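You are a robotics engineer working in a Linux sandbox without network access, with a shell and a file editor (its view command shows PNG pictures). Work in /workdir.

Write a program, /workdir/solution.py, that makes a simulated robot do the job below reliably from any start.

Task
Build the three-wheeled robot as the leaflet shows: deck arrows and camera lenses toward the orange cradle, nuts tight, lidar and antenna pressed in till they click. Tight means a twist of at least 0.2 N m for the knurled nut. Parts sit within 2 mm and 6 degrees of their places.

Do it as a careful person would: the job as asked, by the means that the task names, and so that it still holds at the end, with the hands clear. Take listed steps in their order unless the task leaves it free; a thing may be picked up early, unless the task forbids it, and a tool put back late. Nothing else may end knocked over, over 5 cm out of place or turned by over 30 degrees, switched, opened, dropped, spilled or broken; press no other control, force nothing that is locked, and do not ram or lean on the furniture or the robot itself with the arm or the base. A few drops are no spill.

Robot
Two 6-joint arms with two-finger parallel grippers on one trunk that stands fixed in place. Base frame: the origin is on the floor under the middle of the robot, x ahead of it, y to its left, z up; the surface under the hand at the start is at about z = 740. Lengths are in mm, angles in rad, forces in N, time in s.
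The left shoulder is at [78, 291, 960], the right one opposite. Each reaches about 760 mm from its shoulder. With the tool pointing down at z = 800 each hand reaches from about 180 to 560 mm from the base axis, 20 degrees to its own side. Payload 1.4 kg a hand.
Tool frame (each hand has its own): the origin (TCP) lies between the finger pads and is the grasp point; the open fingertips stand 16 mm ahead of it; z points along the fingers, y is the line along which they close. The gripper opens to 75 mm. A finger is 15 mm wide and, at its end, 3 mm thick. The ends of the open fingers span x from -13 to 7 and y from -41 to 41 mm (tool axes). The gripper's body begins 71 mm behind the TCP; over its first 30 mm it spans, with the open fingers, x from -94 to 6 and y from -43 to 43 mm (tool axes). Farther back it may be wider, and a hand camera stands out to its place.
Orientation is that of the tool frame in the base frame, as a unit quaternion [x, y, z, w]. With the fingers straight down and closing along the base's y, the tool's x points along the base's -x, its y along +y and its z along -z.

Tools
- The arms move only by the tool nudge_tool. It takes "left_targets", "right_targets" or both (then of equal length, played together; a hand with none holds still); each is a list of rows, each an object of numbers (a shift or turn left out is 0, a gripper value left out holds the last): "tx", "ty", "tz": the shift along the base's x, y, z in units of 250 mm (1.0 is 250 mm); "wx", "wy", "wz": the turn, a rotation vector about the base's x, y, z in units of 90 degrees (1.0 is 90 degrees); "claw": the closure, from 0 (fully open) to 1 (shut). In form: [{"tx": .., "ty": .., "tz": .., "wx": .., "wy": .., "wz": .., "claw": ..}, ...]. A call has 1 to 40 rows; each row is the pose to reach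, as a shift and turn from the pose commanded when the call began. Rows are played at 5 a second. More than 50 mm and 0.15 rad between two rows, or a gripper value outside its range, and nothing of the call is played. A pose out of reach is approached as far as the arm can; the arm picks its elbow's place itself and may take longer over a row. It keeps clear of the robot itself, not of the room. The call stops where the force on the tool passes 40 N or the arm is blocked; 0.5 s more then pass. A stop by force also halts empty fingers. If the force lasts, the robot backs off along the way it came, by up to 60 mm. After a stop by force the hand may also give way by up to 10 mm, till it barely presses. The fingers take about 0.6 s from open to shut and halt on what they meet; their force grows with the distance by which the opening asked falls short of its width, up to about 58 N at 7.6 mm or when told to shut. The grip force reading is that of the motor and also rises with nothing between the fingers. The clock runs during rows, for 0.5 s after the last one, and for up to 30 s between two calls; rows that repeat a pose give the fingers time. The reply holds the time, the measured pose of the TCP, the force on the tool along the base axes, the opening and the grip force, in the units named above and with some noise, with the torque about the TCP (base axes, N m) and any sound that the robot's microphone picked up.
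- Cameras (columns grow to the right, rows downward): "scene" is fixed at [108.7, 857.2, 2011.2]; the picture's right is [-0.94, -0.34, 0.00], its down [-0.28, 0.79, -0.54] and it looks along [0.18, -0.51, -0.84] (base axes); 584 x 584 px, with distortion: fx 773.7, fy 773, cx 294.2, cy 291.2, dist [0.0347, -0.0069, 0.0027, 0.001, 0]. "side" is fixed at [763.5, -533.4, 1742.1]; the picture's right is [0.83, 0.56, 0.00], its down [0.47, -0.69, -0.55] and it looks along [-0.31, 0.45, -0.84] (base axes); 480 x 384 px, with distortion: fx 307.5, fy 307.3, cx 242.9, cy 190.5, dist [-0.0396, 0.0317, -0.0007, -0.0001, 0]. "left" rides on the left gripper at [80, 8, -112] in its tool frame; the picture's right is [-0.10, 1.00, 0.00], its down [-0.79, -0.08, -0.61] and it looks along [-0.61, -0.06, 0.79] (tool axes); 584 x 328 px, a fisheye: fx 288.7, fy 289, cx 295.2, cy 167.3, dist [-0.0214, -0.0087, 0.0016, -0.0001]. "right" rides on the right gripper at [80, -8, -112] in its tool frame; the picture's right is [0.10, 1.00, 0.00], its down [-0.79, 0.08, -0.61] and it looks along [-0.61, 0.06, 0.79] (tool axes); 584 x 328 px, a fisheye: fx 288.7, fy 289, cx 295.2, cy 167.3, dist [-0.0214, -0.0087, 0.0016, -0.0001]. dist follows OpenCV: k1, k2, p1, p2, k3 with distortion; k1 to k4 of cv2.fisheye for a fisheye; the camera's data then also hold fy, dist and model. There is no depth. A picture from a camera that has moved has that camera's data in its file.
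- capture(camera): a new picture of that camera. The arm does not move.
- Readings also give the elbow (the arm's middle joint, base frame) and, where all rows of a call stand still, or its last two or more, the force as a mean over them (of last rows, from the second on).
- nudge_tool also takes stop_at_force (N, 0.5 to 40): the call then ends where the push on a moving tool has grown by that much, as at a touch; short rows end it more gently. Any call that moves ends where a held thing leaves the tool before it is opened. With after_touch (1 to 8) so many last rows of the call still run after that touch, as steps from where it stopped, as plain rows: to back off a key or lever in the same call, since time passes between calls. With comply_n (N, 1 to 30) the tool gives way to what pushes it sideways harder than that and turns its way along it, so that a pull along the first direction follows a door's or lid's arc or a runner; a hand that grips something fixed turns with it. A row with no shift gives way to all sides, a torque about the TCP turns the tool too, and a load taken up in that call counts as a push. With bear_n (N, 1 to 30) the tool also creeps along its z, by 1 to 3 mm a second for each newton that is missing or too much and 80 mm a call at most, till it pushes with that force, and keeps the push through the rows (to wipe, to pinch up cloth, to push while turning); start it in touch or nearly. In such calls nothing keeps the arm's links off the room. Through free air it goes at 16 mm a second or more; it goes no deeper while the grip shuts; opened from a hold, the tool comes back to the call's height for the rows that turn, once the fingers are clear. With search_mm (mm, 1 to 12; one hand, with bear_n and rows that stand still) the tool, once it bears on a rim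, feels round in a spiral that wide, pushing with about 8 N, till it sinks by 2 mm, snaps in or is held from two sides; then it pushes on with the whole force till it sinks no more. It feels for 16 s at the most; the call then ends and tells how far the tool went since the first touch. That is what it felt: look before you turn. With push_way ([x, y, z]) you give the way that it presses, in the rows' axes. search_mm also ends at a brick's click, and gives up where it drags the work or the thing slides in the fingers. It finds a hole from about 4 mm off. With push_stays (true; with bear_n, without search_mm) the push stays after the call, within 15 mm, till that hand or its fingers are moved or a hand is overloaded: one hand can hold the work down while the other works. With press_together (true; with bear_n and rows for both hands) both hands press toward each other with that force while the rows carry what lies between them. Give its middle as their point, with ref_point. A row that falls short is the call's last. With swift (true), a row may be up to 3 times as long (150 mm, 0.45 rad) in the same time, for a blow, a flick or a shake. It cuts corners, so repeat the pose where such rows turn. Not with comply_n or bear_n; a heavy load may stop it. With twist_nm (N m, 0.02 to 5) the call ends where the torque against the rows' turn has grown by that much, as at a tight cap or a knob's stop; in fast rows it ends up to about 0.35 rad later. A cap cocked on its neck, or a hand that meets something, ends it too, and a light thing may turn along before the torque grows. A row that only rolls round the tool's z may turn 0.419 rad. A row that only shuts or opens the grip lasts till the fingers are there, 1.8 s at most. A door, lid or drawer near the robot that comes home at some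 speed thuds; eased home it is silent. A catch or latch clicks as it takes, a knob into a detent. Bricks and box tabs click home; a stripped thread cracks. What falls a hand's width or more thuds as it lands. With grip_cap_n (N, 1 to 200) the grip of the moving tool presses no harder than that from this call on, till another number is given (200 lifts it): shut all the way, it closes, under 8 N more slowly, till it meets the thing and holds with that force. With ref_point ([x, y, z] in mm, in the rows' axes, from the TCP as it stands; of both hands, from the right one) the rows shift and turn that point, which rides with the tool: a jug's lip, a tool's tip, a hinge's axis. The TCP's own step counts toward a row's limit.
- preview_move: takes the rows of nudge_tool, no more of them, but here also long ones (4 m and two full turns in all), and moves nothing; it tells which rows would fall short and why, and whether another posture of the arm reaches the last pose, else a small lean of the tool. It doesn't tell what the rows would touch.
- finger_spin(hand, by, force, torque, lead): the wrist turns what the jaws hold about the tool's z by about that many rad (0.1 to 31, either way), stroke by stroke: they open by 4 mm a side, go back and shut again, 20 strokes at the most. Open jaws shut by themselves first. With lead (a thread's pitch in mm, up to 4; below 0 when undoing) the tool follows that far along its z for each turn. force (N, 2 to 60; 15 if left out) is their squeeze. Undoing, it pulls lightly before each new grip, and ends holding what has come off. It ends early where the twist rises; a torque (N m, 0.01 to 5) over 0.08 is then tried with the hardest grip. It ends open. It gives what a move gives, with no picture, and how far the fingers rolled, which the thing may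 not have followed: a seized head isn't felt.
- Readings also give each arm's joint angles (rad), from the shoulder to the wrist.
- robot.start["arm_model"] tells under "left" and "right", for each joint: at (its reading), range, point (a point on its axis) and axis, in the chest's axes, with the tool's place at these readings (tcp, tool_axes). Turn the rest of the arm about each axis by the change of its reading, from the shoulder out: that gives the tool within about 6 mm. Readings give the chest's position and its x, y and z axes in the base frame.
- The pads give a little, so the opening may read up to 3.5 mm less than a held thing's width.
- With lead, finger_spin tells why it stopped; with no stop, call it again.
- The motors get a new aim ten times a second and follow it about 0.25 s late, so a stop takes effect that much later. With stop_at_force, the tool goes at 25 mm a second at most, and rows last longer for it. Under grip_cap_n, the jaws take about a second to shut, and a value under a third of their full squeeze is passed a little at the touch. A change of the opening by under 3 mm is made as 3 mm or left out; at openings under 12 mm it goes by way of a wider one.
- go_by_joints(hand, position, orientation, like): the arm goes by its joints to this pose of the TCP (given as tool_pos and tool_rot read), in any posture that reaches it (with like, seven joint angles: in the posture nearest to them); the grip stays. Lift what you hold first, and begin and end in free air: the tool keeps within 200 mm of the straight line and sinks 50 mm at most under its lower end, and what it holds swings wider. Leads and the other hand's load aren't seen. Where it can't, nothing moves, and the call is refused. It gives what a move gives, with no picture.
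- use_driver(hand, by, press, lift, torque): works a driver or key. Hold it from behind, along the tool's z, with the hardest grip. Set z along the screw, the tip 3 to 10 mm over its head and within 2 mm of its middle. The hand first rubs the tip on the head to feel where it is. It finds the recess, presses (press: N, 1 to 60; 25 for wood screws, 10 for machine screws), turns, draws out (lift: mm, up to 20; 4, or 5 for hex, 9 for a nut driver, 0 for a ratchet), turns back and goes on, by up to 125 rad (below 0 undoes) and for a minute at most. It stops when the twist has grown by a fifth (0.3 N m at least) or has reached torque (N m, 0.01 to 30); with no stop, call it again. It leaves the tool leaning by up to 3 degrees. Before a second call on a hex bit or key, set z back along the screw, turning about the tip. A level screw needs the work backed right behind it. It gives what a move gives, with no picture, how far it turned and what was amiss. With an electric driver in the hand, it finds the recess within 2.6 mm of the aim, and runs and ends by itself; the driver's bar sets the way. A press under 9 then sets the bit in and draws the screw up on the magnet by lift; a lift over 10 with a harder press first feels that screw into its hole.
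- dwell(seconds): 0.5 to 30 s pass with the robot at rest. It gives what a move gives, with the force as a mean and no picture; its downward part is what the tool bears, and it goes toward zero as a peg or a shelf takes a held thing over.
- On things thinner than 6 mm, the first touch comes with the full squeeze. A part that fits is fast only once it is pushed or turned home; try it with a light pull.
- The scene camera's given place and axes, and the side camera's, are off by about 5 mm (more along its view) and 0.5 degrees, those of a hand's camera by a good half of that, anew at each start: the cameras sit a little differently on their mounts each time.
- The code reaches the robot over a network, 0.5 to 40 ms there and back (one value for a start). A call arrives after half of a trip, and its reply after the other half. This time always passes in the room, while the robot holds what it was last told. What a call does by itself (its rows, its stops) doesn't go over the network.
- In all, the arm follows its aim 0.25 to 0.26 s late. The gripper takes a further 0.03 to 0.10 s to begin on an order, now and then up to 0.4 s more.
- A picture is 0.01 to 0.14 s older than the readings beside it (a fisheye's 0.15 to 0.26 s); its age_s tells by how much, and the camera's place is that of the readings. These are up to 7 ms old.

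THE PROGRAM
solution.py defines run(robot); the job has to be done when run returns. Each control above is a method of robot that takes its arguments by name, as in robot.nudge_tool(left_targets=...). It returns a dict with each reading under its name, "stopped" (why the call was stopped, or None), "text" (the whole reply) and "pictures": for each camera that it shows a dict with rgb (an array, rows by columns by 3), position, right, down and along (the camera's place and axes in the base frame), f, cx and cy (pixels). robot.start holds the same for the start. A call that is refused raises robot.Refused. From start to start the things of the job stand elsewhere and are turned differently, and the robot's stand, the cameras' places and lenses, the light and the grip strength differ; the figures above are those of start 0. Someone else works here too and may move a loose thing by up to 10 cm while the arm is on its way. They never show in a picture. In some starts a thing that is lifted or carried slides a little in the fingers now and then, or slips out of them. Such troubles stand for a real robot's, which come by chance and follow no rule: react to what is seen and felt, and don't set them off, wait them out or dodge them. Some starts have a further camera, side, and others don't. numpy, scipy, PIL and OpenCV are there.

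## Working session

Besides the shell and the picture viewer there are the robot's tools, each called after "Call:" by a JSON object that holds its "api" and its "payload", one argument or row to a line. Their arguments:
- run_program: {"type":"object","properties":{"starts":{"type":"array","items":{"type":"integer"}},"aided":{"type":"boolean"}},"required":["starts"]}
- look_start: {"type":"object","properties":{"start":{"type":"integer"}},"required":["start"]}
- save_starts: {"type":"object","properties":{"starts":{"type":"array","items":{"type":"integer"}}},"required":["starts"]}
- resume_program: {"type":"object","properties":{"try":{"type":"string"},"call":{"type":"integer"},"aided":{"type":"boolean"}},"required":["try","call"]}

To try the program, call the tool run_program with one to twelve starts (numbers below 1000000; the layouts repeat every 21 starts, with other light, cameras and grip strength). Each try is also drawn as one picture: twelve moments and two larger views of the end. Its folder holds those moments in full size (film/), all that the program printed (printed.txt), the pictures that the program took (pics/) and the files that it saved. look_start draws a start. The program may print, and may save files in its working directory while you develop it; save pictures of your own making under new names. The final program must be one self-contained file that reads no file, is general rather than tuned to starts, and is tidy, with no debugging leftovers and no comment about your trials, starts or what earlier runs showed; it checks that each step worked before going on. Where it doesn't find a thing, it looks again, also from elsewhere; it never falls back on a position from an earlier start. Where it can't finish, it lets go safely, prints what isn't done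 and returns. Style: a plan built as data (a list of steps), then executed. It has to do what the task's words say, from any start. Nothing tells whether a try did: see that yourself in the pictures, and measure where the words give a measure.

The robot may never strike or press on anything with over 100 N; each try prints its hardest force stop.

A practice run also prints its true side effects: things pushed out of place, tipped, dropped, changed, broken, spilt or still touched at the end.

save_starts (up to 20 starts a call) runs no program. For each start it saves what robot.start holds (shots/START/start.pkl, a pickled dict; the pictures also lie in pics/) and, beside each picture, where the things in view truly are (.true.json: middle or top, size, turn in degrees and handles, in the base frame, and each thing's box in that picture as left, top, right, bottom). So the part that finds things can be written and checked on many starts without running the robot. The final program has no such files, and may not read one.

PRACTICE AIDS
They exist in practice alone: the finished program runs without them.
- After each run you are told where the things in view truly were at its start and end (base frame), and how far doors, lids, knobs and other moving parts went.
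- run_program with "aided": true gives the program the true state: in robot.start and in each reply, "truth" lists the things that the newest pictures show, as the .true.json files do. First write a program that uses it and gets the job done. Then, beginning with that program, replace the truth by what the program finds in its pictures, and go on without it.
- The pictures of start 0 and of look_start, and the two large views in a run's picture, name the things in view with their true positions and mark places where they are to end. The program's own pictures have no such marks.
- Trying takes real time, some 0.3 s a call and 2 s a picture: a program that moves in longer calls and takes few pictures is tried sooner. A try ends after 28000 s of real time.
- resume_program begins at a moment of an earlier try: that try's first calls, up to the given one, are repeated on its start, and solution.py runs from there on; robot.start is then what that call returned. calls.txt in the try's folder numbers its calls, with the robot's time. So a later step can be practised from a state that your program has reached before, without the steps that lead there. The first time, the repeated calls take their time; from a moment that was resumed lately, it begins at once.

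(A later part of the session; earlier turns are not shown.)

Call:
{"api": "run_program", "payload": {
  "starts": [274,275,277,278,280,282,283,286,288,291]
}}

```text
start 274: the program ran to its end; ended at 2380 s after 1401 calls; force stops 0; side effects: none; picture: runs/045_start274/film.png
truly, at the start (base frame, mm): drive unit middle [398.0, 478.0, 761.0], turned -109.0 degrees; drive unit middle [331.0, 258.0, 761.0], turned 105.0 degrees; drive unit middle [354.0, 69.0, 761.0], turned 111.0 degrees; short spacer middle [379.0, -290.0, 755.0], turned 103.0 degrees; short spacer middle [449.0, -526.0, 755.0], turned 94.0 degrees; short spacer middle [448.0, -144.0, 755.0], turned 166.0 degrees; long spacer middle [384.0, -61.0, 765.0], turned 72.0 degrees; long spacer middle [445.0, -477.0, 765.0], turned -46.0 degrees; long spacer middle [380.0, -208.0, 765.0], turned 178.0 degrees; lower deck middle [624.0, 243.0, 760.0], turned 180.0 degrees; upper deck middle [570.0, -205.0, 761.0], turned -90.0 degrees; robot battery middle [594.0, 485.0, 755.0], turned -121.0 degrees; robot computer middle [724.0, 411.0, 751.0], turned -70.0 degrees; stereo camera middle [424.0, -402.0, 754.0], turned 61.0 degrees; knurled nut middle [338.0, -82.0, 748.0], turned -121.0 degrees; knurled nut middle [430.0, -307.0, 748.0], turned 172.0 degrees
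truly, at the end (base frame, mm): drive unit middle [564.0, 91.0, 785.0], turned 58.0 degrees; drive unit middle [560.0, -35.0, 785.0], turned -62.0 degrees; drive unit middle [453.0, 32.0, 785.0], turned 178.0 degrees; short spacer middle [490.0, -26.0, 785.0], turned -179.0 degrees; long spacer middle [591.0, 28.0, 829.0], turned 83.0 degrees; long spacer middle [490.0, -26.0, 829.0], turned 93.0 degrees; lower deck middle [526.0, 29.0, 809.0], turned -92.0 degrees; upper deck middle [525.0, 30.0, 863.0], turned -92.0 degrees; robot battery middle [533.0, 29.0, 819.0], turned 88.0 degrees; robot computer middle [474.0, 31.0, 815.0], turned -92.0 degrees; stereo camera middle [467.0, 32.0, 872.0], turned -92.0 degrees; knurled nut middle [591.0, 27.0, 867.0], turned -154.0 degrees; knurled nut middle [494.0, 88.0, 867.0], turned -134.0 degrees; knurled nut middle [490.0, -26.0, 867.0], turned -175.0 degrees; round lidar middle [525.0, 30.0, 886.0], turned -159.0 degrees; antenna middle [553.0, -23.0, 904.0], turned -32.0 degrees
The robot is built.
calls 1401 pics 296 real 4510s in calls 4216s

start 275: the program ran to its end; ended at 1987 s after 1154 calls; force stops 0; side effects: none; picture: runs/045_start275/film.png
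truly, at the start (base frame, mm): drive unit middle [418.0, 382.0, 761.0], turned 97.0 degrees; drive unit middle [391.0, 255.0, 771.0], turned 180.0 degrees; drive unit middle [391.0, 170.0, 771.0], turned 180.0 degrees; short spacer middle [387.0, 82.0, 755.0], turned -48.0 degrees; short spacer middle [341.0, -39.0, 755.0], turned -141.0 degrees; short spacer middle [708.0, -329.0, 755.0], turned -174.0 degrees; long spacer middle [334.0, -497.0, 765.0], turned 86.0 degrees; long spacer middle [762.0, -376.0, 765.0], turned 68.0 degrees; long spacer middle [341.0, -166.0, 771.0], turned -147.0 degrees; lower deck middle [555.0, 227.0, 760.0], turned -9.0 degrees; upper deck middle [570.0, -255.0, 761.0], turned -90.0 degrees; robot battery middle [530.0, 408.0, 755.0], turned -180.0 degrees; robot computer middle [727.0, 384.0, 751.0], turned -175.0 degrees; stereo camera middle [428.0, -419.0, 754.0], turned 138.0 degrees; knurled nut middle [411.0, -214.0, 748.0], turned -76.0 degrees; knurled nut middle [692.0, -116.0, 748.0], turned -118.0 degrees
truly, at the end (base frame, mm): drive unit middle [564.0, 41.0, 785.0], turned 58.0 degrees; drive unit middle [559.0, -84.0, 785.0], turned -62.0 degrees; drive unit middle [453.0, -17.0, 785.0], turned 178.0 degrees; short spacer middle [494.0, 38.0, 785.0], turned 101.0 degrees; short spacer middle [490.0, -76.0, 785.0], turned 155.0 degrees; long spacer middle [490.0, -76.0, 829.0], turned 54.0 degrees; long spacer middle [494.0, 38.0, 829.0], turned 142.0 degrees; long spacer middle [591.0, -23.0, 829.0], turned -89.0 degrees; lower deck middle [526.0, -20.0, 809.0], turned -92.0 degrees; upper deck middle [525.0, -21.0, 863.0], turned -92.0 degrees; robot battery middle [534.0, -20.0, 819.0], turned 88.0 degrees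; robot computer middle [474.0, -19.0, 815.0], turned 88.0 degrees; stereo camera middle [467.0, -19.0, 872.0], turned -92.0 degrees; knurled nut middle [494.0, 38.0, 867.0], turned -32.0 degrees; knurled nut middle [591.0, -23.0, 867.0], turned -161.0 degrees; knurled nut middle [490.0, -76.0, 867.0], turned -174.0 degrees
The robot is built.
calls 1154 pics 235 real 3882s in calls 3630s

start 277: the program ran to its end; ended at 1892 s after 1080 calls; force stops 0; side effects: none; picture: runs/045_start277/film.png
truly, at the start (base frame, mm): drive unit middle [363.0, 390.0, 761.0], turned 154.0 degrees; drive unit middle [292.0, 208.0, 767.0], turned 175.0 degrees; drive unit middle [271.0, 70.0, 761.0], turned 101.0 degrees; short spacer middle [386.0, 61.0, 755.0], turned -102.0 degrees; short spacer middle [333.0, -16.0, 755.0], turned 57.0 degrees; short spacer middle [407.0, -340.0, 755.0], turned -28.0 degrees; long spacer middle [342.0, -214.0, 765.0], turned -4.0 degrees; long spacer middle [331.0, -174.0, 765.0], turned 42.0 degrees; long spacer middle [261.0, -267.0, 747.0], turned -76.0 degrees; lower deck middle [520.0, 165.0, 760.0], turned -90.0 degrees; upper deck middle [551.0, -329.0, 761.0], turned -89.0 degrees; robot battery middle [623.0, 432.0, 755.0], turned 53.0 degrees; robot computer middle [740.0, 309.0, 751.0], turned -80.0 degrees; stereo camera middle [416.0, -576.0, 754.0], turned 46.0 degrees; knurled nut middle [349.0, -409.0, 748.0], turned 110.0 degrees; knurled nut middle [406.0, -467.0, 748.0], turned 37.0 degrees
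truly, at the end (base frame, mm): drive unit middle [511.0, -8.0, 785.0], turned 59.0 degrees; drive unit middle [510.0, -133.0, 785.0], turned -60.0 degrees; drive unit middle [402.0, -69.0, 785.0], turned 180.0 degrees; short spacer middle [441.0, -13.0, 785.0], turned 63.0 degrees; short spacer middle [441.0, -127.0, 785.0], turned -2.0 degrees; long spacer middle [441.0, -13.0, 829.0], turned 95.0 degrees; long spacer middle [540.0, -70.0, 829.0], turned 20.0 degrees; long spacer middle [441.0, -127.0, 829.0], turned 54.0 degrees; lower deck middle [474.0, -70.0, 809.0], turned -91.0 degrees; upper deck middle [474.0, -70.0, 863.0], turned -90.0 degrees; robot battery middle [482.0, -70.0, 820.0], turned -91.0 degrees; robot computer middle [423.0, -70.0, 815.0], turned -91.0 degrees; stereo camera middle [416.0, -70.0, 872.0], turned -91.0 degrees; knurled nut middle [442.0, -13.0, 867.0], turned 46.0 degrees; knurled nut middle [441.0, -127.0, 867.0], turned 2.0 degrees; knurled nut middle [540.0, -71.0, 867.0], turned -136.0 degrees
The robot is built.
calls 1080 pics 213 real 3687s in calls 3470s

start 278: the program ran to its end; ended at 1998 s after 1181 calls; force stops 0; side effects: none; picture: runs/045_start278/film.png
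truly, at the start (base frame, mm): drive unit middle [527.0, 472.0, 761.0], turned -142.0 degrees; drive unit middle [344.0, 281.0, 770.0], turned 129.0 degrees; drive unit middle [391.0, 170.0, 771.0], turned 180.0 degrees; short spacer middle [389.0, 9.0, 755.0], turned 129.0 degrees; short spacer middle [394.0, -283.0, 755.0], turned 93.0 degrees; short spacer middle [363.0, -477.0, 755.0], turned 63.0 degrees; long spacer middle [387.0, -67.0, 765.0], turned 84.0 degrees; long spacer middle [596.0, -504.0, 765.0], turned 17.0 degrees; long spacer middle [352.0, -23.0, 765.0], turned 178.0 degrees; lower deck middle [601.0, 221.0, 760.0], turned -95.0 degrees; upper deck middle [570.0, -255.0, 761.0], turned -90.0 degrees; robot battery middle [728.0, 375.0, 755.0], turned -74.0 degrees; robot computer middle [383.0, 438.0, 751.0], turned -15.0 degrees; stereo camera middle [452.0, -455.0, 754.0], turned 68.0 degrees; knurled nut middle [753.0, -381.0, 748.0], turned 69.0 degrees; knurled nut middle [419.0, -525.0, 748.0], turned 23.0 degrees
truly, at the end (base frame, mm): drive unit middle [560.0, 42.0, 785.0], turned 59.0 degrees; drive unit middle [560.0, -83.0, 785.0], turned -60.0 degrees; drive unit middle [452.0, -20.0, 785.0], turned -180.0 degrees; short spacer middle [591.0, -20.0, 785.0], turned -155.0 degrees; short spacer middle [492.0, 37.0, 785.0], turned -160.0 degrees; short spacer middle [491.0, -77.0, 785.0], turned -98.0 degrees; long spacer middle [590.0, -21.0, 829.0], turned 13.0 degrees; long spacer middle [491.0, -78.0, 829.0], turned 44.0 degrees; long spacer middle [492.0, 37.0, 829.0], turned 109.0 degrees; lower deck middle [524.0, -19.0, 809.0], turned -90.0 degrees; upper deck middle [524.0, -20.0, 863.0], turned -90.0 degrees; robot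 battery middle [532.0, -20.0, 819.0], turned -91.0 degrees; robot computer middle [473.0, -19.0, 815.0], turned -90.0 degrees; stereo camera middle [465.0, -20.0, 872.0], turned -90.0 degrees; knurled nut middle [590.0, -20.0, 867.0], turned 79.0 degrees; knurled nut middle [491.0, 37.0, 867.0], turned 61.0 degrees
The robot is built.
calls 1181 pics 233 real 3811s in calls 3578s

start 280: the program ran to its end; ended at 2120 s after 1253 calls; force stops 0; side effects: none; picture: runs/045_start280/film.png
truly, at the start (base frame, mm): drive unit middle [535.0, 377.0, 761.0], turned -18.0 degrees; drive unit middle [391.0, 155.0, 771.0], turned 180.0 degrees; drive unit middle [391.0, 70.0, 771.0], turned 180.0 degrees; short spacer middle [372.0, -78.0, 755.0], turned 85.0 degrees; short spacer middle [450.0, -476.0, 755.0], turned -131.0 degrees; short spacer middle [415.0, -280.0, 755.0], turned -19.0 degrees; long spacer middle [394.0, -459.0, 765.0], turned 111.0 degrees; long spacer middle [417.0, -634.0, 765.0], turned -85.0 degrees; long spacer middle [570.0, -458.0, 756.0], turned 171.0 degrees; lower deck middle [603.0, 211.0, 756.0], turned 7.0 degrees; upper deck middle [570.0, -355.0, 761.0], turned -90.0 degrees; robot battery middle [363.0, -21.0, 755.0], turned -25.0 degrees; robot computer middle [435.0, 303.0, 751.0], turned 78.0 degrees; stereo camera middle [397.0, -168.0, 754.0], turned 96.0 degrees; knurled nut middle [340.0, -169.0, 748.0], turned 167.0 degrees; knurled nut middle [439.0, -535.0, 748.0], turned -120.0 degrees
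truly, at the end (base frame, mm): drive unit middle [561.0, -58.0, 785.0], turned 60.0 degrees; drive unit middle [560.0, -183.0, 785.0], turned -60.0 degrees; drive unit middle [452.0, -120.0, 785.0], turned 179.0 degrees; short spacer middle [590.0, -120.0, 785.0], turned 68.0 degrees; short spacer middle [491.0, -177.0, 785.0], turned -112.0 degrees; short spacer middle [491.0, -62.0, 785.0], turned -141.0 degrees; long spacer middle [491.0, -63.0, 829.0], turned -135.0 degrees; long spacer middle [490.0, -177.0, 829.0], turned -25.0 degrees; long spacer middle [590.0, -120.0, 829.0], turned 133.0 degrees; lower deck middle [524.0, -120.0, 809.0], turned -90.0 degrees; upper deck middle [523.0, -120.0, 863.0], turned -90.0 degrees; robot battery middle [532.0, -120.0, 820.0], turned 90.0 degrees; robot computer middle [472.0, -120.0, 815.0], turned -90.0 degrees; stereo camera middle [465.0, -120.0, 872.0], turned -91.0 degrees; knurled nut middle [491.0, -63.0, 867.0], turned 64.0 degrees; knurled nut middle [491.0, -177.0, 867.0], turned 38.0 degrees
Trying again: the left arm was stopped: stopped in row 10 (left hand): the held thing left the tool; the commanded pose is now the measured one.
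The robot is built.
calls 1253 pics 237 real 3996s in calls 3761s

start 282: the program ran to its end; ended at 2122 s after 1261 calls; force stops 0; side effects: none; picture: runs/045_start282/film.png
truly, at the start (base frame, mm): drive unit middle [376.0, 290.0, 761.0], turned 81.0 degrees; drive unit middle [423.0, 463.0, 761.0], turned -3.0 degrees; drive unit middle [400.0, 82.0, 761.0], turned 175.0 degrees; short spacer middle [420.0, -66.0, 755.0], turned 163.0 degrees; short spacer middle [438.0, -337.0, 755.0], turned 173.0 degrees; short spacer middle [523.0, -336.0, 755.0], turned -42.0 degrees; long spacer middle [420.0, 16.0, 765.0], turned -125.0 degrees; long spacer middle [363.0, -14.0, 765.0], turned 17.0 degrees; long spacer middle [482.0, -362.0, 765.0], turned 52.0 degrees; lower deck middle [586.0, 269.0, 760.0], turned -163.0 degrees; upper deck middle [620.0, -205.0, 761.0], turned -90.0 degrees; robot battery middle [564.0, 457.0, 755.0], turned 82.0 degrees; robot computer middle [757.0, 462.0, 751.0], turned -168.0 degrees; stereo camera middle [478.0, -259.0, 754.0], turned -87.0 degrees; knurled nut middle [736.0, 122.0, 748.0], turned 138.0 degrees; knurled nut middle [496.0, -126.0, 748.0], turned 166.0 degrees
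truly, at the end (base frame, mm): drive unit middle [611.0, -34.0, 785.0], turned -61.0 degrees; drive unit middle [612.0, 92.0, 785.0], turned 58.0 degrees; drive unit middle [502.0, 30.0, 785.0], turned 179.0 degrees; short spacer middle [641.0, 28.0, 785.0], turned 142.0 degrees; short spacer middle [542.0, -27.0, 785.0], turned -77.0 degrees; short spacer middle [544.0, 87.0, 785.0], turned 68.0 degrees; long spacer middle [641.0, 28.0, 829.0], turned -104.0 degrees; long spacer middle [544.0, 87.0, 829.0], turned -46.0 degrees; long spacer middle [541.0, -27.0, 829.0], turned 5.0 degrees; lower deck middle [576.0, 30.0, 809.0], turned -91.0 degrees; upper deck middle [575.0, 29.0, 863.0], turned -90.0 degrees; robot battery middle [584.0, 30.0, 819.0], turned 89.0 degrees; robot computer middle [524.0, 31.0, 815.0], turned 89.0 degrees; stereo camera middle [518.0, 30.0, 872.0], turned -90.0 degrees; knurled nut middle [641.0, 28.0, 867.0], turned 92.0 degrees; knurled nut middle [543.0, 87.0, 867.0], turned -166.0 degrees
Trying again: the fingers catch on something beside the nut.
The robot is built.
calls 1261 pics 235 real 4391s in calls 4194s

start 283: the program ran to its end; ended at 2688 s after 1593 calls; force stops 0; side effects: none; picture: runs/045_start283/film.png
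truly, at the start (base frame, mm): drive unit middle [391.0, 440.0, 771.0], turned 180.0 degrees; drive unit middle [517.0, 462.0, 761.0], turned -23.0 degrees; drive unit middle [465.0, 352.0, 761.0], turned -2.0 degrees; short spacer middle [368.0, 99.0, 755.0], turned -31.0 degrees; short spacer middle [461.0, -267.0, 755.0], turned -93.0 degrees; short spacer middle [457.0, -365.0, 755.0], turned 46.0 degrees; long spacer middle [450.0, -179.0, 765.0], turned 168.0 degrees; long spacer middle [610.0, -255.0, 747.0], turned -25.0 degrees; long spacer middle [350.0, -192.0, 771.0], turned -154.0 degrees; lower deck middle [623.0, 302.0, 760.0], turned -179.0 degrees; upper deck middle [570.0, -155.0, 761.0], turned -90.0 degrees; robot battery middle [778.0, 411.0, 755.0], turned 47.0 degrees; robot computer middle [631.0, 490.0, 751.0], turned -46.0 degrees; stereo camera middle [344.0, -408.0, 754.0], turned 128.0 degrees; knurled nut middle [430.0, -73.0, 748.0], turned -48.0 degrees; knurled nut middle [446.0, -122.0, 748.0], turned -88.0 degrees
truly, at the end (base frame, mm): drive unit middle [453.0, 81.0, 785.0], turned 179.0 degrees; drive unit middle [561.0, 16.0, 785.0], turned -61.0 degrees; drive unit middle [563.0, 142.0, 785.0], turned 59.0 degrees; short spacer middle [493.0, 137.0, 785.0], turned 12.0 degrees; short spacer middle [492.0, 22.0, 785.0], turned 122.0 degrees; long spacer middle [591.0, 78.0, 829.0], turned -151.0 degrees; long spacer middle [491.0, 23.0, 829.0], turned -158.0 degrees; long spacer middle [493.0, 137.0, 829.0], turned -88.0 degrees; lower deck middle [526.0, 80.0, 809.0], turned -91.0 degrees; upper deck middle [525.0, 79.0, 863.0], turned -91.0 degrees; robot battery middle [534.0, 80.0, 820.0], turned -91.0 degrees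; robot computer middle [474.0, 81.0, 815.0], turned -92.0 degrees; stereo camera middle [467.0, 80.0, 872.0], turned -92.0 degrees; knurled nut middle [592.0, 78.0, 867.0], turned -72.0 degrees; knurled nut middle [493.0, 137.0, 867.0], turned -133.0 degrees; knurled nut middle [492.0, 23.0, 867.0], turned 78.0 degrees
Trying again: the stereo camera does not go into its seat.
Trying again: the stereo camera does not go into its seat.
Trying again: the right arm was stopped: stopped in row 9 (right hand): the held thing left the tool; the commanded pose is now the measured one.
The robot is built.
calls 1593 pics 302 real 5803s in calls 5527s

start 286: the program ran to its end; ended at 2204 s after 1275 calls; force stops 0; side effects: none; picture: runs/045_start286/film.png
truly, at the start (base frame, mm): drive unit middle [391.0, 440.0, 771.0], turned 180.0 degrees; drive unit middle [391.0, 355.0, 771.0], turned 180.0 degrees; drive unit middle [377.0, 565.0, 761.0], turned -77.0 degrees; short spacer middle [362.0, 17.0, 755.0], turned -129.0 degrees; short spacer middle [353.0, -272.0, 761.0], turned -28.0 degrees; short spacer middle [598.0, -266.0, 755.0], turned -124.0 degrees; long spacer middle [342.0, -108.0, 771.0], turned -134.0 degrees; long spacer middle [679.0, -279.0, 765.0], turned -99.0 degrees; long spacer middle [309.0, -198.0, 765.0], turned 96.0 degrees; lower deck middle [570.0, 315.0, 760.0], turned -90.0 degrees; upper deck middle [570.0, -155.0, 761.0], turned -90.0 degrees; robot battery middle [478.0, 459.0, 755.0], turned -80.0 degrees; robot computer middle [721.0, 526.0, 751.0], turned 74.0 degrees; stereo camera middle [780.0, -293.0, 754.0], turned 65.0 degrees; knurled nut middle [406.0, -240.0, 748.0], turned 175.0 degrees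; knurled nut middle [374.0, 180.0, 748.0], turned -59.0 degrees
truly, at the end (base frame, mm): drive unit middle [560.0, 16.0, 785.0], turned -61.0 degrees; drive unit middle [453.0, 81.0, 785.0], turned 179.0 degrees; drive unit middle [563.0, 141.0, 785.0], turned 58.0 degrees; short spacer middle [491.0, 23.0, 785.0], turned 105.0 degrees; short spacer middle [494.0, 137.0, 785.0], turned -79.0 degrees; long spacer middle [591.0, 78.0, 829.0], turned -103.0 degrees; long spacer middle [491.0, 22.0, 829.0], turned -65.0 degrees; long spacer middle [493.0, 138.0, 829.0], turned 94.0 degrees; lower deck middle [525.0, 80.0, 809.0], turned -91.0 degrees; upper deck middle [525.0, 80.0, 863.0], turned -91.0 degrees; robot battery middle [533.0, 80.0, 820.0], turned 89.0 degrees; robot computer middle [474.0, 81.0, 815.0], turned -91.0 degrees; stereo camera middle [467.0, 81.0, 872.0], turned -91.0 degrees; knurled nut middle [494.0, 137.0, 867.0], turned 140.0 degrees; knurled nut middle [591.0, 78.0, 867.0], turned -123.0 degrees; knurled nut middle [491.0, 23.0, 867.0], turned -160.0 degrees
Trying again: the fingers do not get down beside the stereo camera.
The robot is built.
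calls 1275 pics 246 real 4335s in calls 4097s

start 288: the program ran to its end; ended at 2266 s after 1297 calls; force stops 0; side effects: none; picture: runs/045_start288/film.png
truly, at the start (base frame, mm): drive unit middle [391.0, 440.0, 771.0], turned 180.0 degrees; drive unit middle [402.0, 582.0, 761.0], turned -62.0 degrees; drive unit middle [447.0, 259.0, 761.0], turned -41.0 degrees; short spacer middle [415.0, -57.0, 755.0], turned 46.0 degrees; short spacer middle [457.0, -217.0, 755.0], turned 90.0 degrees; short spacer middle [376.0, 149.0, 755.0], turned -73.0 degrees; long spacer middle [426.0, -284.0, 765.0], turned 54.0 degrees; long spacer middle [472.0, -273.0, 765.0], turned 14.0 degrees; long spacer middle [439.0, -324.0, 765.0], turned -81.0 degrees; lower deck middle [612.0, 318.0, 760.0], turned -6.0 degrees; upper deck middle [570.0, -155.0, 761.0], turned -90.0 degrees; robot battery middle [601.0, 539.0, 755.0], turned 73.0 degrees; robot computer middle [472.0, 388.0, 751.0], turned 94.0 degrees; stereo camera middle [370.0, -416.0, 754.0], turned -31.0 degrees; knurled nut middle [383.0, -168.0, 748.0], turned 152.0 degrees; knurled nut middle [454.0, -134.0, 748.0], turned -174.0 degrees
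truly, at the end (base frame, mm): drive unit middle [561.0, 16.0, 785.0], turned -61.0 degrees; drive unit middle [563.0, 142.0, 785.0], turned 59.0 degrees; drive unit middle [453.0, 80.0, 785.0], turned 179.0 degrees; short spacer middle [592.0, 78.0, 785.0], turned 64.0 degrees; short spacer middle [492.0, 22.0, 785.0], turned 171.0 degrees; short spacer middle [493.0, 137.0, 785.0], turned -73.0 degrees; long spacer middle [493.0, 136.0, 829.0], turned 64.0 degrees; long spacer middle [492.0, 22.0, 829.0], turned -129.0 degrees; lower deck middle [526.0, 80.0, 809.0], turned -91.0 degrees; upper deck middle [525.0, 79.0, 863.0], turned -90.0 degrees; robot battery middle [534.0, 80.0, 819.0], turned -90.0 degrees; robot computer middle [474.0, 80.0, 815.0], turned -91.0 degrees; stereo camera middle [467.0, 79.0, 872.0], turned -90.0 degrees; knurled nut middle [493.0, 136.0, 867.0], turned 105.0 degrees; knurled nut middle [592.0, 78.0, 867.0], turned 107.0 degrees; knurled nut middle [492.0, 22.0, 867.0], turned 46.0 degrees
Trying again: the left arm was stopped: stopped in row 6 (left hand): the held thing left the tool; the commanded pose is now the measured one.
Trying again: the left arm was stopped: stopped in row 6 (left hand): the held thing left the tool; the commanded pose is now the measured one.
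The robot is built.
calls 1297 pics 232 real 4705s in calls 4472s

start 291: the program ran to its end; ended at 1985 s after 1164 calls; force stops 0; side effects: none; picture: runs/045_start291/film.png
truly, at the start (base frame, mm): drive unit middle [322.0, 367.0, 761.0], turned -174.0 degrees; drive unit middle [341.0, 205.0, 771.0], turned 180.0 degrees; drive unit middle [341.0, 120.0, 771.0], turned 180.0 degrees; short spacer middle [349.0, -386.0, 755.0], turned -167.0 degrees; short spacer middle [294.0, -372.0, 761.0], turned 171.0 degrees; short spacer middle [667.0, -293.0, 755.0], turned -10.0 degrees; long spacer middle [626.0, -445.0, 765.0], turned 91.0 degrees; long spacer middle [392.0, -430.0, 765.0], turned -174.0 degrees; long spacer middle [275.0, -281.0, 765.0], turned -59.0 degrees; lower deck middle [512.0, 232.0, 759.0], turned 169.0 degrees; upper deck middle [520.0, -305.0, 761.0], turned -90.0 degrees; robot battery middle [670.0, 218.0, 755.0], turned 1.0 degrees; robot computer middle [786.0, 257.0, 751.0], turned 149.0 degrees; stereo camera middle [385.0, -285.0, 754.0], turned 110.0 degrees; knurled nut middle [353.0, -523.0, 748.0], turned -143.0 degrees; knurled nut middle [695.0, -334.0, 748.0], turned 7.0 degrees
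truly, at the end (base frame, mm): drive unit middle [511.0, -8.0, 785.0], turned 59.0 degrees; drive unit middle [510.0, -133.0, 785.0], turned -61.0 degrees; drive unit middle [402.0, -69.0, 785.0], turned 179.0 degrees; short spacer middle [442.0, -13.0, 785.0], turned 79.0 degrees; short spacer middle [441.0, -127.0, 785.0], turned 22.0 degrees; short spacer middle [541.0, -71.0, 785.0], turned 53.0 degrees; long spacer middle [441.0, -126.0, 829.0], turned 91.0 degrees; long spacer middle [442.0, -13.0, 829.0], turned -145.0 degrees; long spacer middle [540.0, -71.0, 829.0], turned -134.0 degrees; lower deck middle [475.0, -70.0, 809.0], turned -90.0 degrees; upper deck middle [474.0, -70.0, 863.0], turned -91.0 degrees; robot battery middle [483.0, -70.0, 820.0], turned -90.0 degrees; robot computer middle [423.0, -69.0, 815.0], turned 89.0 degrees; stereo camera middle [416.0, -70.0, 872.0], turned -91.0 degrees; knurled nut middle [441.0, -127.0, 867.0], turned 155.0 degrees; knurled nut middle [442.0, -12.0, 867.0], turned 75.0 degrees
Trying again: the left arm was stopped: stopped in row 7 (left hand): the held thing left the tool; the commanded pose is now the measured one.
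The robot is built.
calls 1164 pics 228 real 3645s in calls 3406s
```

View /workdir/runs/045_start283/film.png

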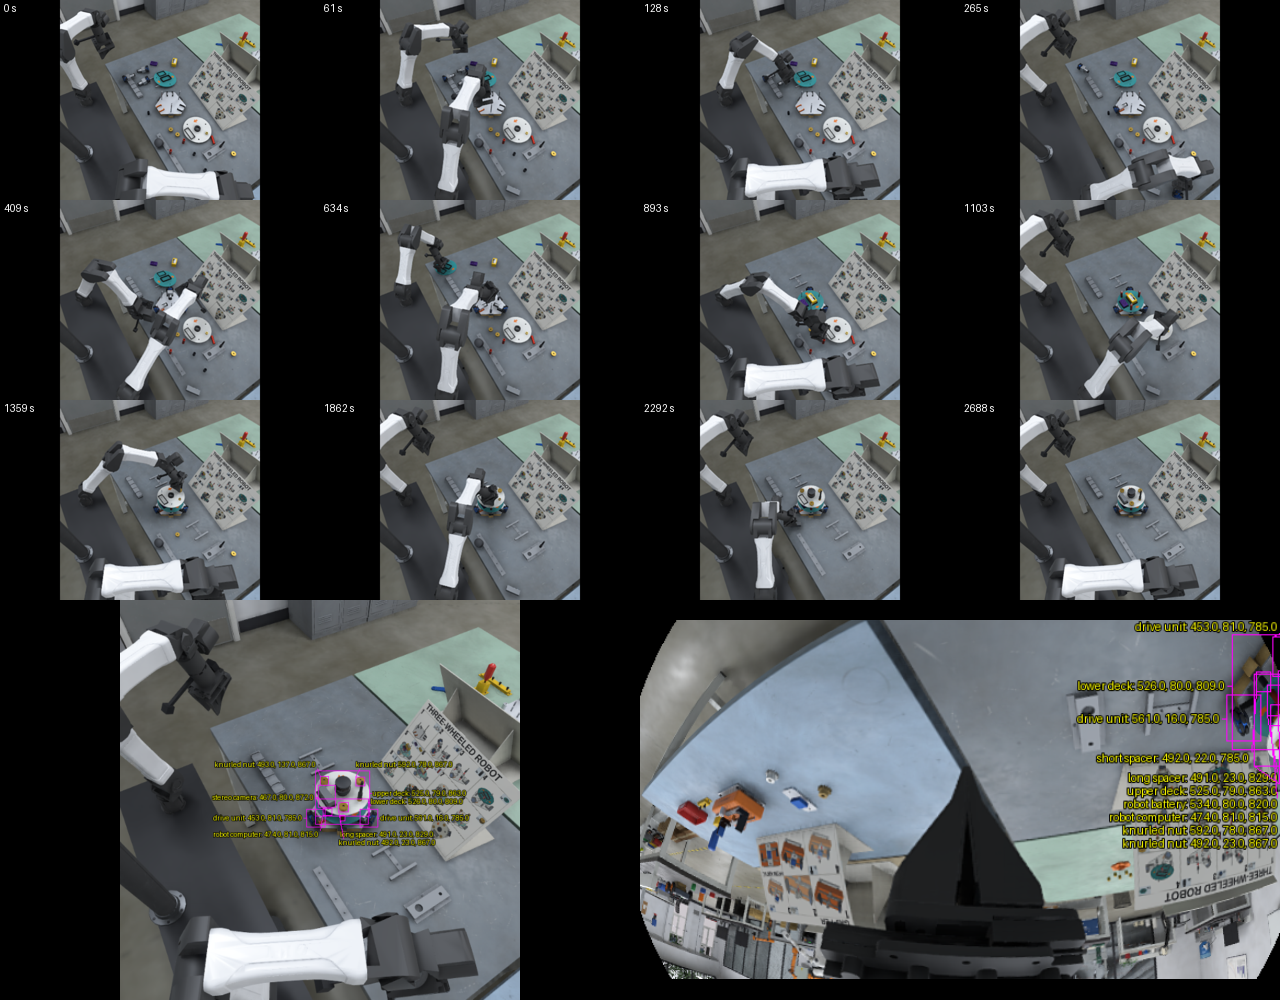

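```bash
cd /workdir; awk '/STEP 18/{p=1} p' runs/045_start283/notes.txt | grep -v " fit \|candidate\|found \|TEXT\|  see" | sed 's/  */ /g' | cut -c1-150 | grep -v "rub \([1-9]\|1[0-9]\) " | sed -n 1,110p
```

```text
[1186 4112s] === STEP 18 stereo
[1189 4115s] face -1.00 -0.16 0.81 [-173.34 -9.28 123.87]
[1189 4116s] plan stereo direct 1.12 best 1.12 pick 0.29 seat 0.54
[1189 4116s] move right 22.60 True [472.87 83.3 858.44] [ -3.43 22.21 160.03 -40.98 37.63 33.71] [ 33.88 44.17 76.55 22.85 -41.11 -40.23]
[1196 4124s] pick miss [ 1.44 0.15 0.04 0.23 0.23 -0.04] above 21.10 opening 38.60
[1198 4125s] gripped 23.30 22.60 50.00
[1207 4148s] hover [-4.4 -0.42 10.25 -1.19 3.82 -0.3 ]
[1211 4156s] approach [-2.95 -0.2 4.44 -1.64 4.02 0. ] lean [-1.3 4.1 0. ]
[1212 4159s] rub 0 [-3.95 2.58 -0.38 -1.89 4.59 0.29] swing 7 lag [ 0.4 1.69 -0.63 0.42 0.67 -0.05]
[1228 4270s] missed [-0.96 0.17 -1.18 -0.59 5.46 0.45]
[1233 4291s] hover [-5.69 1.29 10.31 -1.32 4.15 0.12]
[1237 4298s] approach [ 0.47 -1.49 8.7 -0.87 3.52 -0.16] lean [-1.33 4.09 0. ]
[1238 4300s] rub 0 [-0.69 2.34 1.35 -1.32 4.17 0.2 ] swing 7 lag [ 0.51 1.69 -0.57 0.61 0.56 -0.05]
[1253 4399s] missed [-0.75 0.17 -0.66 -1.79 5.01 0.18]
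[1258 4434s] hover [-7.99 -2.06 9.25 -1.51 4.15 -0.31]
[1262 4442s] approach [-4.02 -1.59 4.19 -1.38 4.27 0.06] lean [-1.33 4.09 0. ]
[1263 4445s] rub 0 [-4.56 1.61 1.19 -1.58 4.52 0.38] swing 7 lag [ 0.55 2.08 -0.87 0.56 0.55 -0.04]
[1282 4579s] missed [-0.86 0.63 -1.71 -0.03 6.37 0.25]
[1287 4599s] hover [-7.03 -0.47 9.81 -1.11 4.4 -0.08]
[1291 4606s] approach [-1.97 0.01 4.52 -1.57 3.94 -0.18] lean [-1.33 4.09 0. ]
[1292 4608s] rub 0 [-2.56 2.07 0.35 -1.85 4.28 0.07] swing 7 lag [ 0.37 1.76 -0.48 0.45 0.55 0.07]
[1310 4735s] missed [-0.61 0.2 -1.92 -0.37 6.58 -0.37]
[1314 4753s] TROUBLE the stereo camera does not go into its seat 
[1324 4773s] set down [-1.75 1.63 -0.15 0.33 0.47 0.02]
[1329 4779s] plan stereo direct 1.93 best 1.93 pick 0.82 seat 0.53
[1329 4779s] move right 22.60 True [471.37 84.09 858.46] [60.61 49.49 93.24 36.93 51.62 88.4 ] [ 33.83 43.71 77.86 21.97 -41.06 -40.19]
[1337 4785s] pick miss [ 1.5 0.01 1.08 -0.15 0.11 0.11] above 23.53 opening 38.60
[1339 4786s] gripped 23.10 22.60 50.00
[1346 4803s] hover [-6.32 1.72 9.47 -1.19 4.14 0.07]
[1349 4809s] approach [-1.69 -0.46 6.57 -0.82 3.75 0.06] lean [-1.33 4.09 0. ]
[1350 4814s] rub 0 [-1.81 0.34 6.01 -0.81 3.83 0.17] swing 7 lag [ 0.72 2.58 -0.59 0.85 0.69 -0.02]
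[1357 4852s] missed [-0.12 1.37 2.5 -0. 3.92 2.83]
[1361 4876s] hover [-6.7 0.66 7.94 -1.72 4.51 0.1 ]
[1364 4884s] approach [-0.07 -1.24 6.78 -0.82 3.66 0.18] lean [-1.29 4.1 0. ]
[1365 4889s] rub 0 [ 0.09 -0.26 6.38 -0.85 3.67 0.28] swing 7 lag [ 0.75 2.58 -0.47 0.78 0.55 -0.02]
[1371 4920s] missed [ 5.1 2.95 4.72 -1.93 3.53 -0.08]
[1375 4945s] hover [-7. 0.83 7.53 -1.66 4.45 -0.09]
[1378 4951s] approach [-3.11 0.54 4.21 -1.68 4.04 -0.13] lean [-1.29 4.1 0. ]
[1379 4955s] rub 0 [-4.35 2.7 1.95 -1.74 4.41 0.13] swing 7 lag [ 0.36 2.2 -0.86 0.79 0.77 -0.03]
[1392 5031s] missed [ 4.1 -3.59 2.7 -0.91 3.92 -0.63]
[1396 5045s] hover [-6.55 -0.27 6.84 -1.26 4.46 -0.2 ]
[1399 5051s] approach [-3.24 -1.91 4.61 -1.46 4.17 -0.14] lean [-1.28 4.1 0. ]
[1400 5057s] rub 0 [-3.31 -0.65 4.3 -1.48 4.19 -0.01] swing 7 lag [ 0.81 2.5 -0.71 0.74 0.55 -0.03]
[1413 5138s] missed [4.44 0.26 3.91 0.62 3.93 0.37]
[1416 5151s] TROUBLE the stereo camera does not go into its seat 
[1425 5169s] set down [ -1.29 3.55 -14.78 1.56 1.42 -0.42]
[1430 5173s] plan stereo direct 1.80 best 1.80 pick 0.37 seat 0.53
[1430 5173s] move left 22.60 True [471.11 84.49 858.48] [-42.12 54.74 69.12 55.21 -0.81 -11.3 ] [ -19.67 43.04 68.16 66.13 7.7 -108.46]
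[1434 5180s] relocate (stereo) ([365.32 9.26 753.08])
[1440 5186s] doubt left 0.30 (0.52 0.54 0.44) [1613.78 1765.06 112.55] (0.51 0.45)
[1440 5187s] doubt left 0.80 (0.51 0.53 0.44) [1613.78 1765.06 112.55] (0.51 0.45 0.42)
[1443 5191s] face -1.00 -0.16 0.79 [-167.75 7.58 128.41]
[1443 5192s] plan stereo direct 3.32 best 3.32 pick 1.80 seat 0.54
[1443 5192s] move right 22.60 True [472.61 83.93 858.49] [59.93 49.56 91.47 41.11 51.12 93.5 ] [ 33.69 43.71 76.72 23.35 -41.25 -40.51]
[1455 5203s] pick miss [-0.06 0.35 0.35 0.08 -0.1 -0.19] above 18.85 opening 38.60
[1457 5205s] gripped 23.30 22.60 49.30
[1458 5207s] TROUBLE the right arm was stopped: stopped in row 9 (right hand): the held thing left the tool; the commanded pose is now the measured on
[1462 5209s] relocate (stereo) ([372.21 1.68 785.18])
[1472 5224s] face -1.00 -0.12 0.69 [-149.23 5.95 158.03]
[1472 5225s] plan stereo direct 5.63 best 5.63 pick 2.55 seat 0.53
[1472 5225s] move left 22.60 True [472.2 85.32 858.5 ] [-42.73 60.05 63.68 56.37 2.91 11.6 ] [ -22.29 46.34 61.95 71.57 0.43 -111.12]
[1480 5233s] pick miss [ 1.11 -0.39 0.65 -0.07 0.26 0.07] above 24.42 opening 38.60
[1482 5234s] gripped 23.30 22.60 50.10
[1489 5252s] hover [-9.23 1.44 8.9 0.84 1.61 0.01]
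[1492 5256s] approach [-3.58 -0.32 5.54 0.72 1.27 0.07] lean [ 1.5 4.03 -0. ]
[1493 5260s] rub 0 [-3.02 1.18 4.34 0.83 1.35 0.3 ] swing 7 lag [ 0.72 1.91 -0.58 -0.02 -0.18 0.11]
[1512 5386s] missed [ 7.55 2.05 3.45 0.92 0.01 -0.21]
[1516 5397s] hover [-4.6 0.58 11.78 0.22 0.7 -0.17]
[1519 5402s] approach [-3.98 -0.71 4.93 0.56 1.32 0.06] lean [ 1.49 4.03 -0. ]
[1520 5406s] rub 0 [-2.87 1.71 4.82 0.63 1.25 0.29] swing 7 lag [ 0.67 1.93 -0.47 -0.11 -0.19 -0.02]
[1529 5468s] down [-0.32 -0.8 -2.55 -0.09 -0.37 -0.25] 4.45 to 0.00 stride 11.83 lag [ 0.43 -1.27 1. -1.66 1.06 0.76]
[1530 5475s] rub 0 [-0.98 -0.45 -2.73 0. -0.32 -0.14] swing 7 lag [ 0.9 1.82 -0.22 0.15 -0.22 0.12]
[1536 5517s] down [-0.51 -0.77 -3.22 0.12 -0.42 0. ] 3.78 to 0.00 stride 7.99 lag [ 0.54 2.57 1.2 -1.37 0.84 -0.68]
[1539 5534s] down [ 0.03 -0.27 -2.02 0.58 -0.5 -0.22] 4.98 to 0.00 stride 8 lag [ 0.63 2.93 2.27 -1.62 0.72 0.96]
[1540 5541s] rub 0 [ 0.36 -0.09 -1.34 0.44 -0.51 -0.09] swing 7 lag [ 0.79 1.76 0.05 0.11 -0.44 0.09]
[1546 5586s] down [-0.14 0.12 -2.14 0.12 -0.47 -0.15] 4.86 to 0.00 stride 8 lag [ 0.4 3.79 2.11 -0.89 -0.25 -0.99]
[1549 5603s] down [ 1.46 -0.66 3.54 -0.94 -0.8 0.2 ] 10.54 to 0.00 stride 8 lag [ 0.19 1.88 1.65 0.58 -3.56 0.99]
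[1550 5610s] rub 0 [ 1.36 -1.37 4.26 -1.08 -0.75 0.26] swing 7 lag [ 0.92 1.59 -0.02 0.16 -0.58 0.13]
[1557 5648s] centre [ 1.23 2.2 -11.23 -0.25 -0.64 -0.34]
[1563 5686s] centred [ 0.09 0.33 -11.26 0.02 0.09 -0.21]
[1564 5690s] press 5 [470.02 85.71 885.47] F (1.40 -0.40 9.50) (0.22 0.00 0.09) lag [ 0.08 2.8 1.42 1.46 -1.82 0.94] 0
[1565 5695s] press 11 [469.57 86.56 885.2 ] F (1.10 -0.80 14.90) (0.34 0.06 0.13) lag [ 0.05 4.79 2.63 2.4 -3.31 1.02] 0
[1568 5707s] pressed [ 1.2 8.4 -8.2 10.35 -0.1 0.62]
[1569 5716s] press 11 [468.49 84.79 884.94] F (2.00 -1.00 14.50) (0.32 0.05 0.13) lag [ 0.04 4.71 2.72 2.5 -3.67 1.06] 0
[1570 5721s] press 17 [466.65 86.38 883.34] F (0.10 -2.00 19.70) (0.41 0.01 0.16) lag [ 0.02 6.73 3.64 3.51 -5.32 1.17] 0
[1571 5727s] press 23 [466.01 87.52 877.75] F (1.30 -1.10 25.60) (0.06 -0.06 0.17) lag [-0.03 8.14 4.72 4.93 -7.07 1.26] 0
[1574 5740s] pressed [ 0.67 6.54 -4.69 5.75 0.39 0.65]
[1575 5750s] press 17 [467.04 84.61 881.94] F (0.60 0.00 20.70) (-0.03 -0.01 0.11) lag [ 0.02 6.78 3.64 3.41 -5.06 1.13] 0
[1576 5756s] press 23 [465.57 85.94 877.21] F (-0.20 1.00 25.10) (-0.13 -0.09 0.11) lag [-0.01 8.31 4.68 4.53 -6.68 1.23] 0
[1577 5761s] press 28 [465.46 86.82 876.22] F (1.20 -1.60 29.80) (-0.04 -0.05 0.18) lag [-0.11 9.87 5.7 5.51 -8.09 1.21] 0
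[1578 5766s] press 32 [464.85 87.16 875.9 ] F (2.10 -0.90 34.30) (-0.05 -0.01 0.12) lag [-0.1 11.22 6.44 6.25 -9.17 1.27] 0
[1581 5780s] pressed [ 0.16 6.84 -6.13 5.6 1.63 1.07]
[1586 5792s] verify 0.00 [ 0. 0. 0. -0. 0. 0.] 0.55 [ 4.12 1.09 -1.13 0.28 -8.08 0.1 ]
[1589 5796s] verify 0.39 [ 0.91 -0.41 -0.24 0.52 1.21 0.66] 0.38 [ 0.9 -0.09 -0.28 0.92 1.28 1.08]
[1592 5799s] verify 0.47 [ 0.74 -0.25 -0.16 0.4 1. 0.48] 0.47 [0.36 0.02 0.2 0.4 1.09 0.5 ]
[1592 5801s] checkpoint 
```

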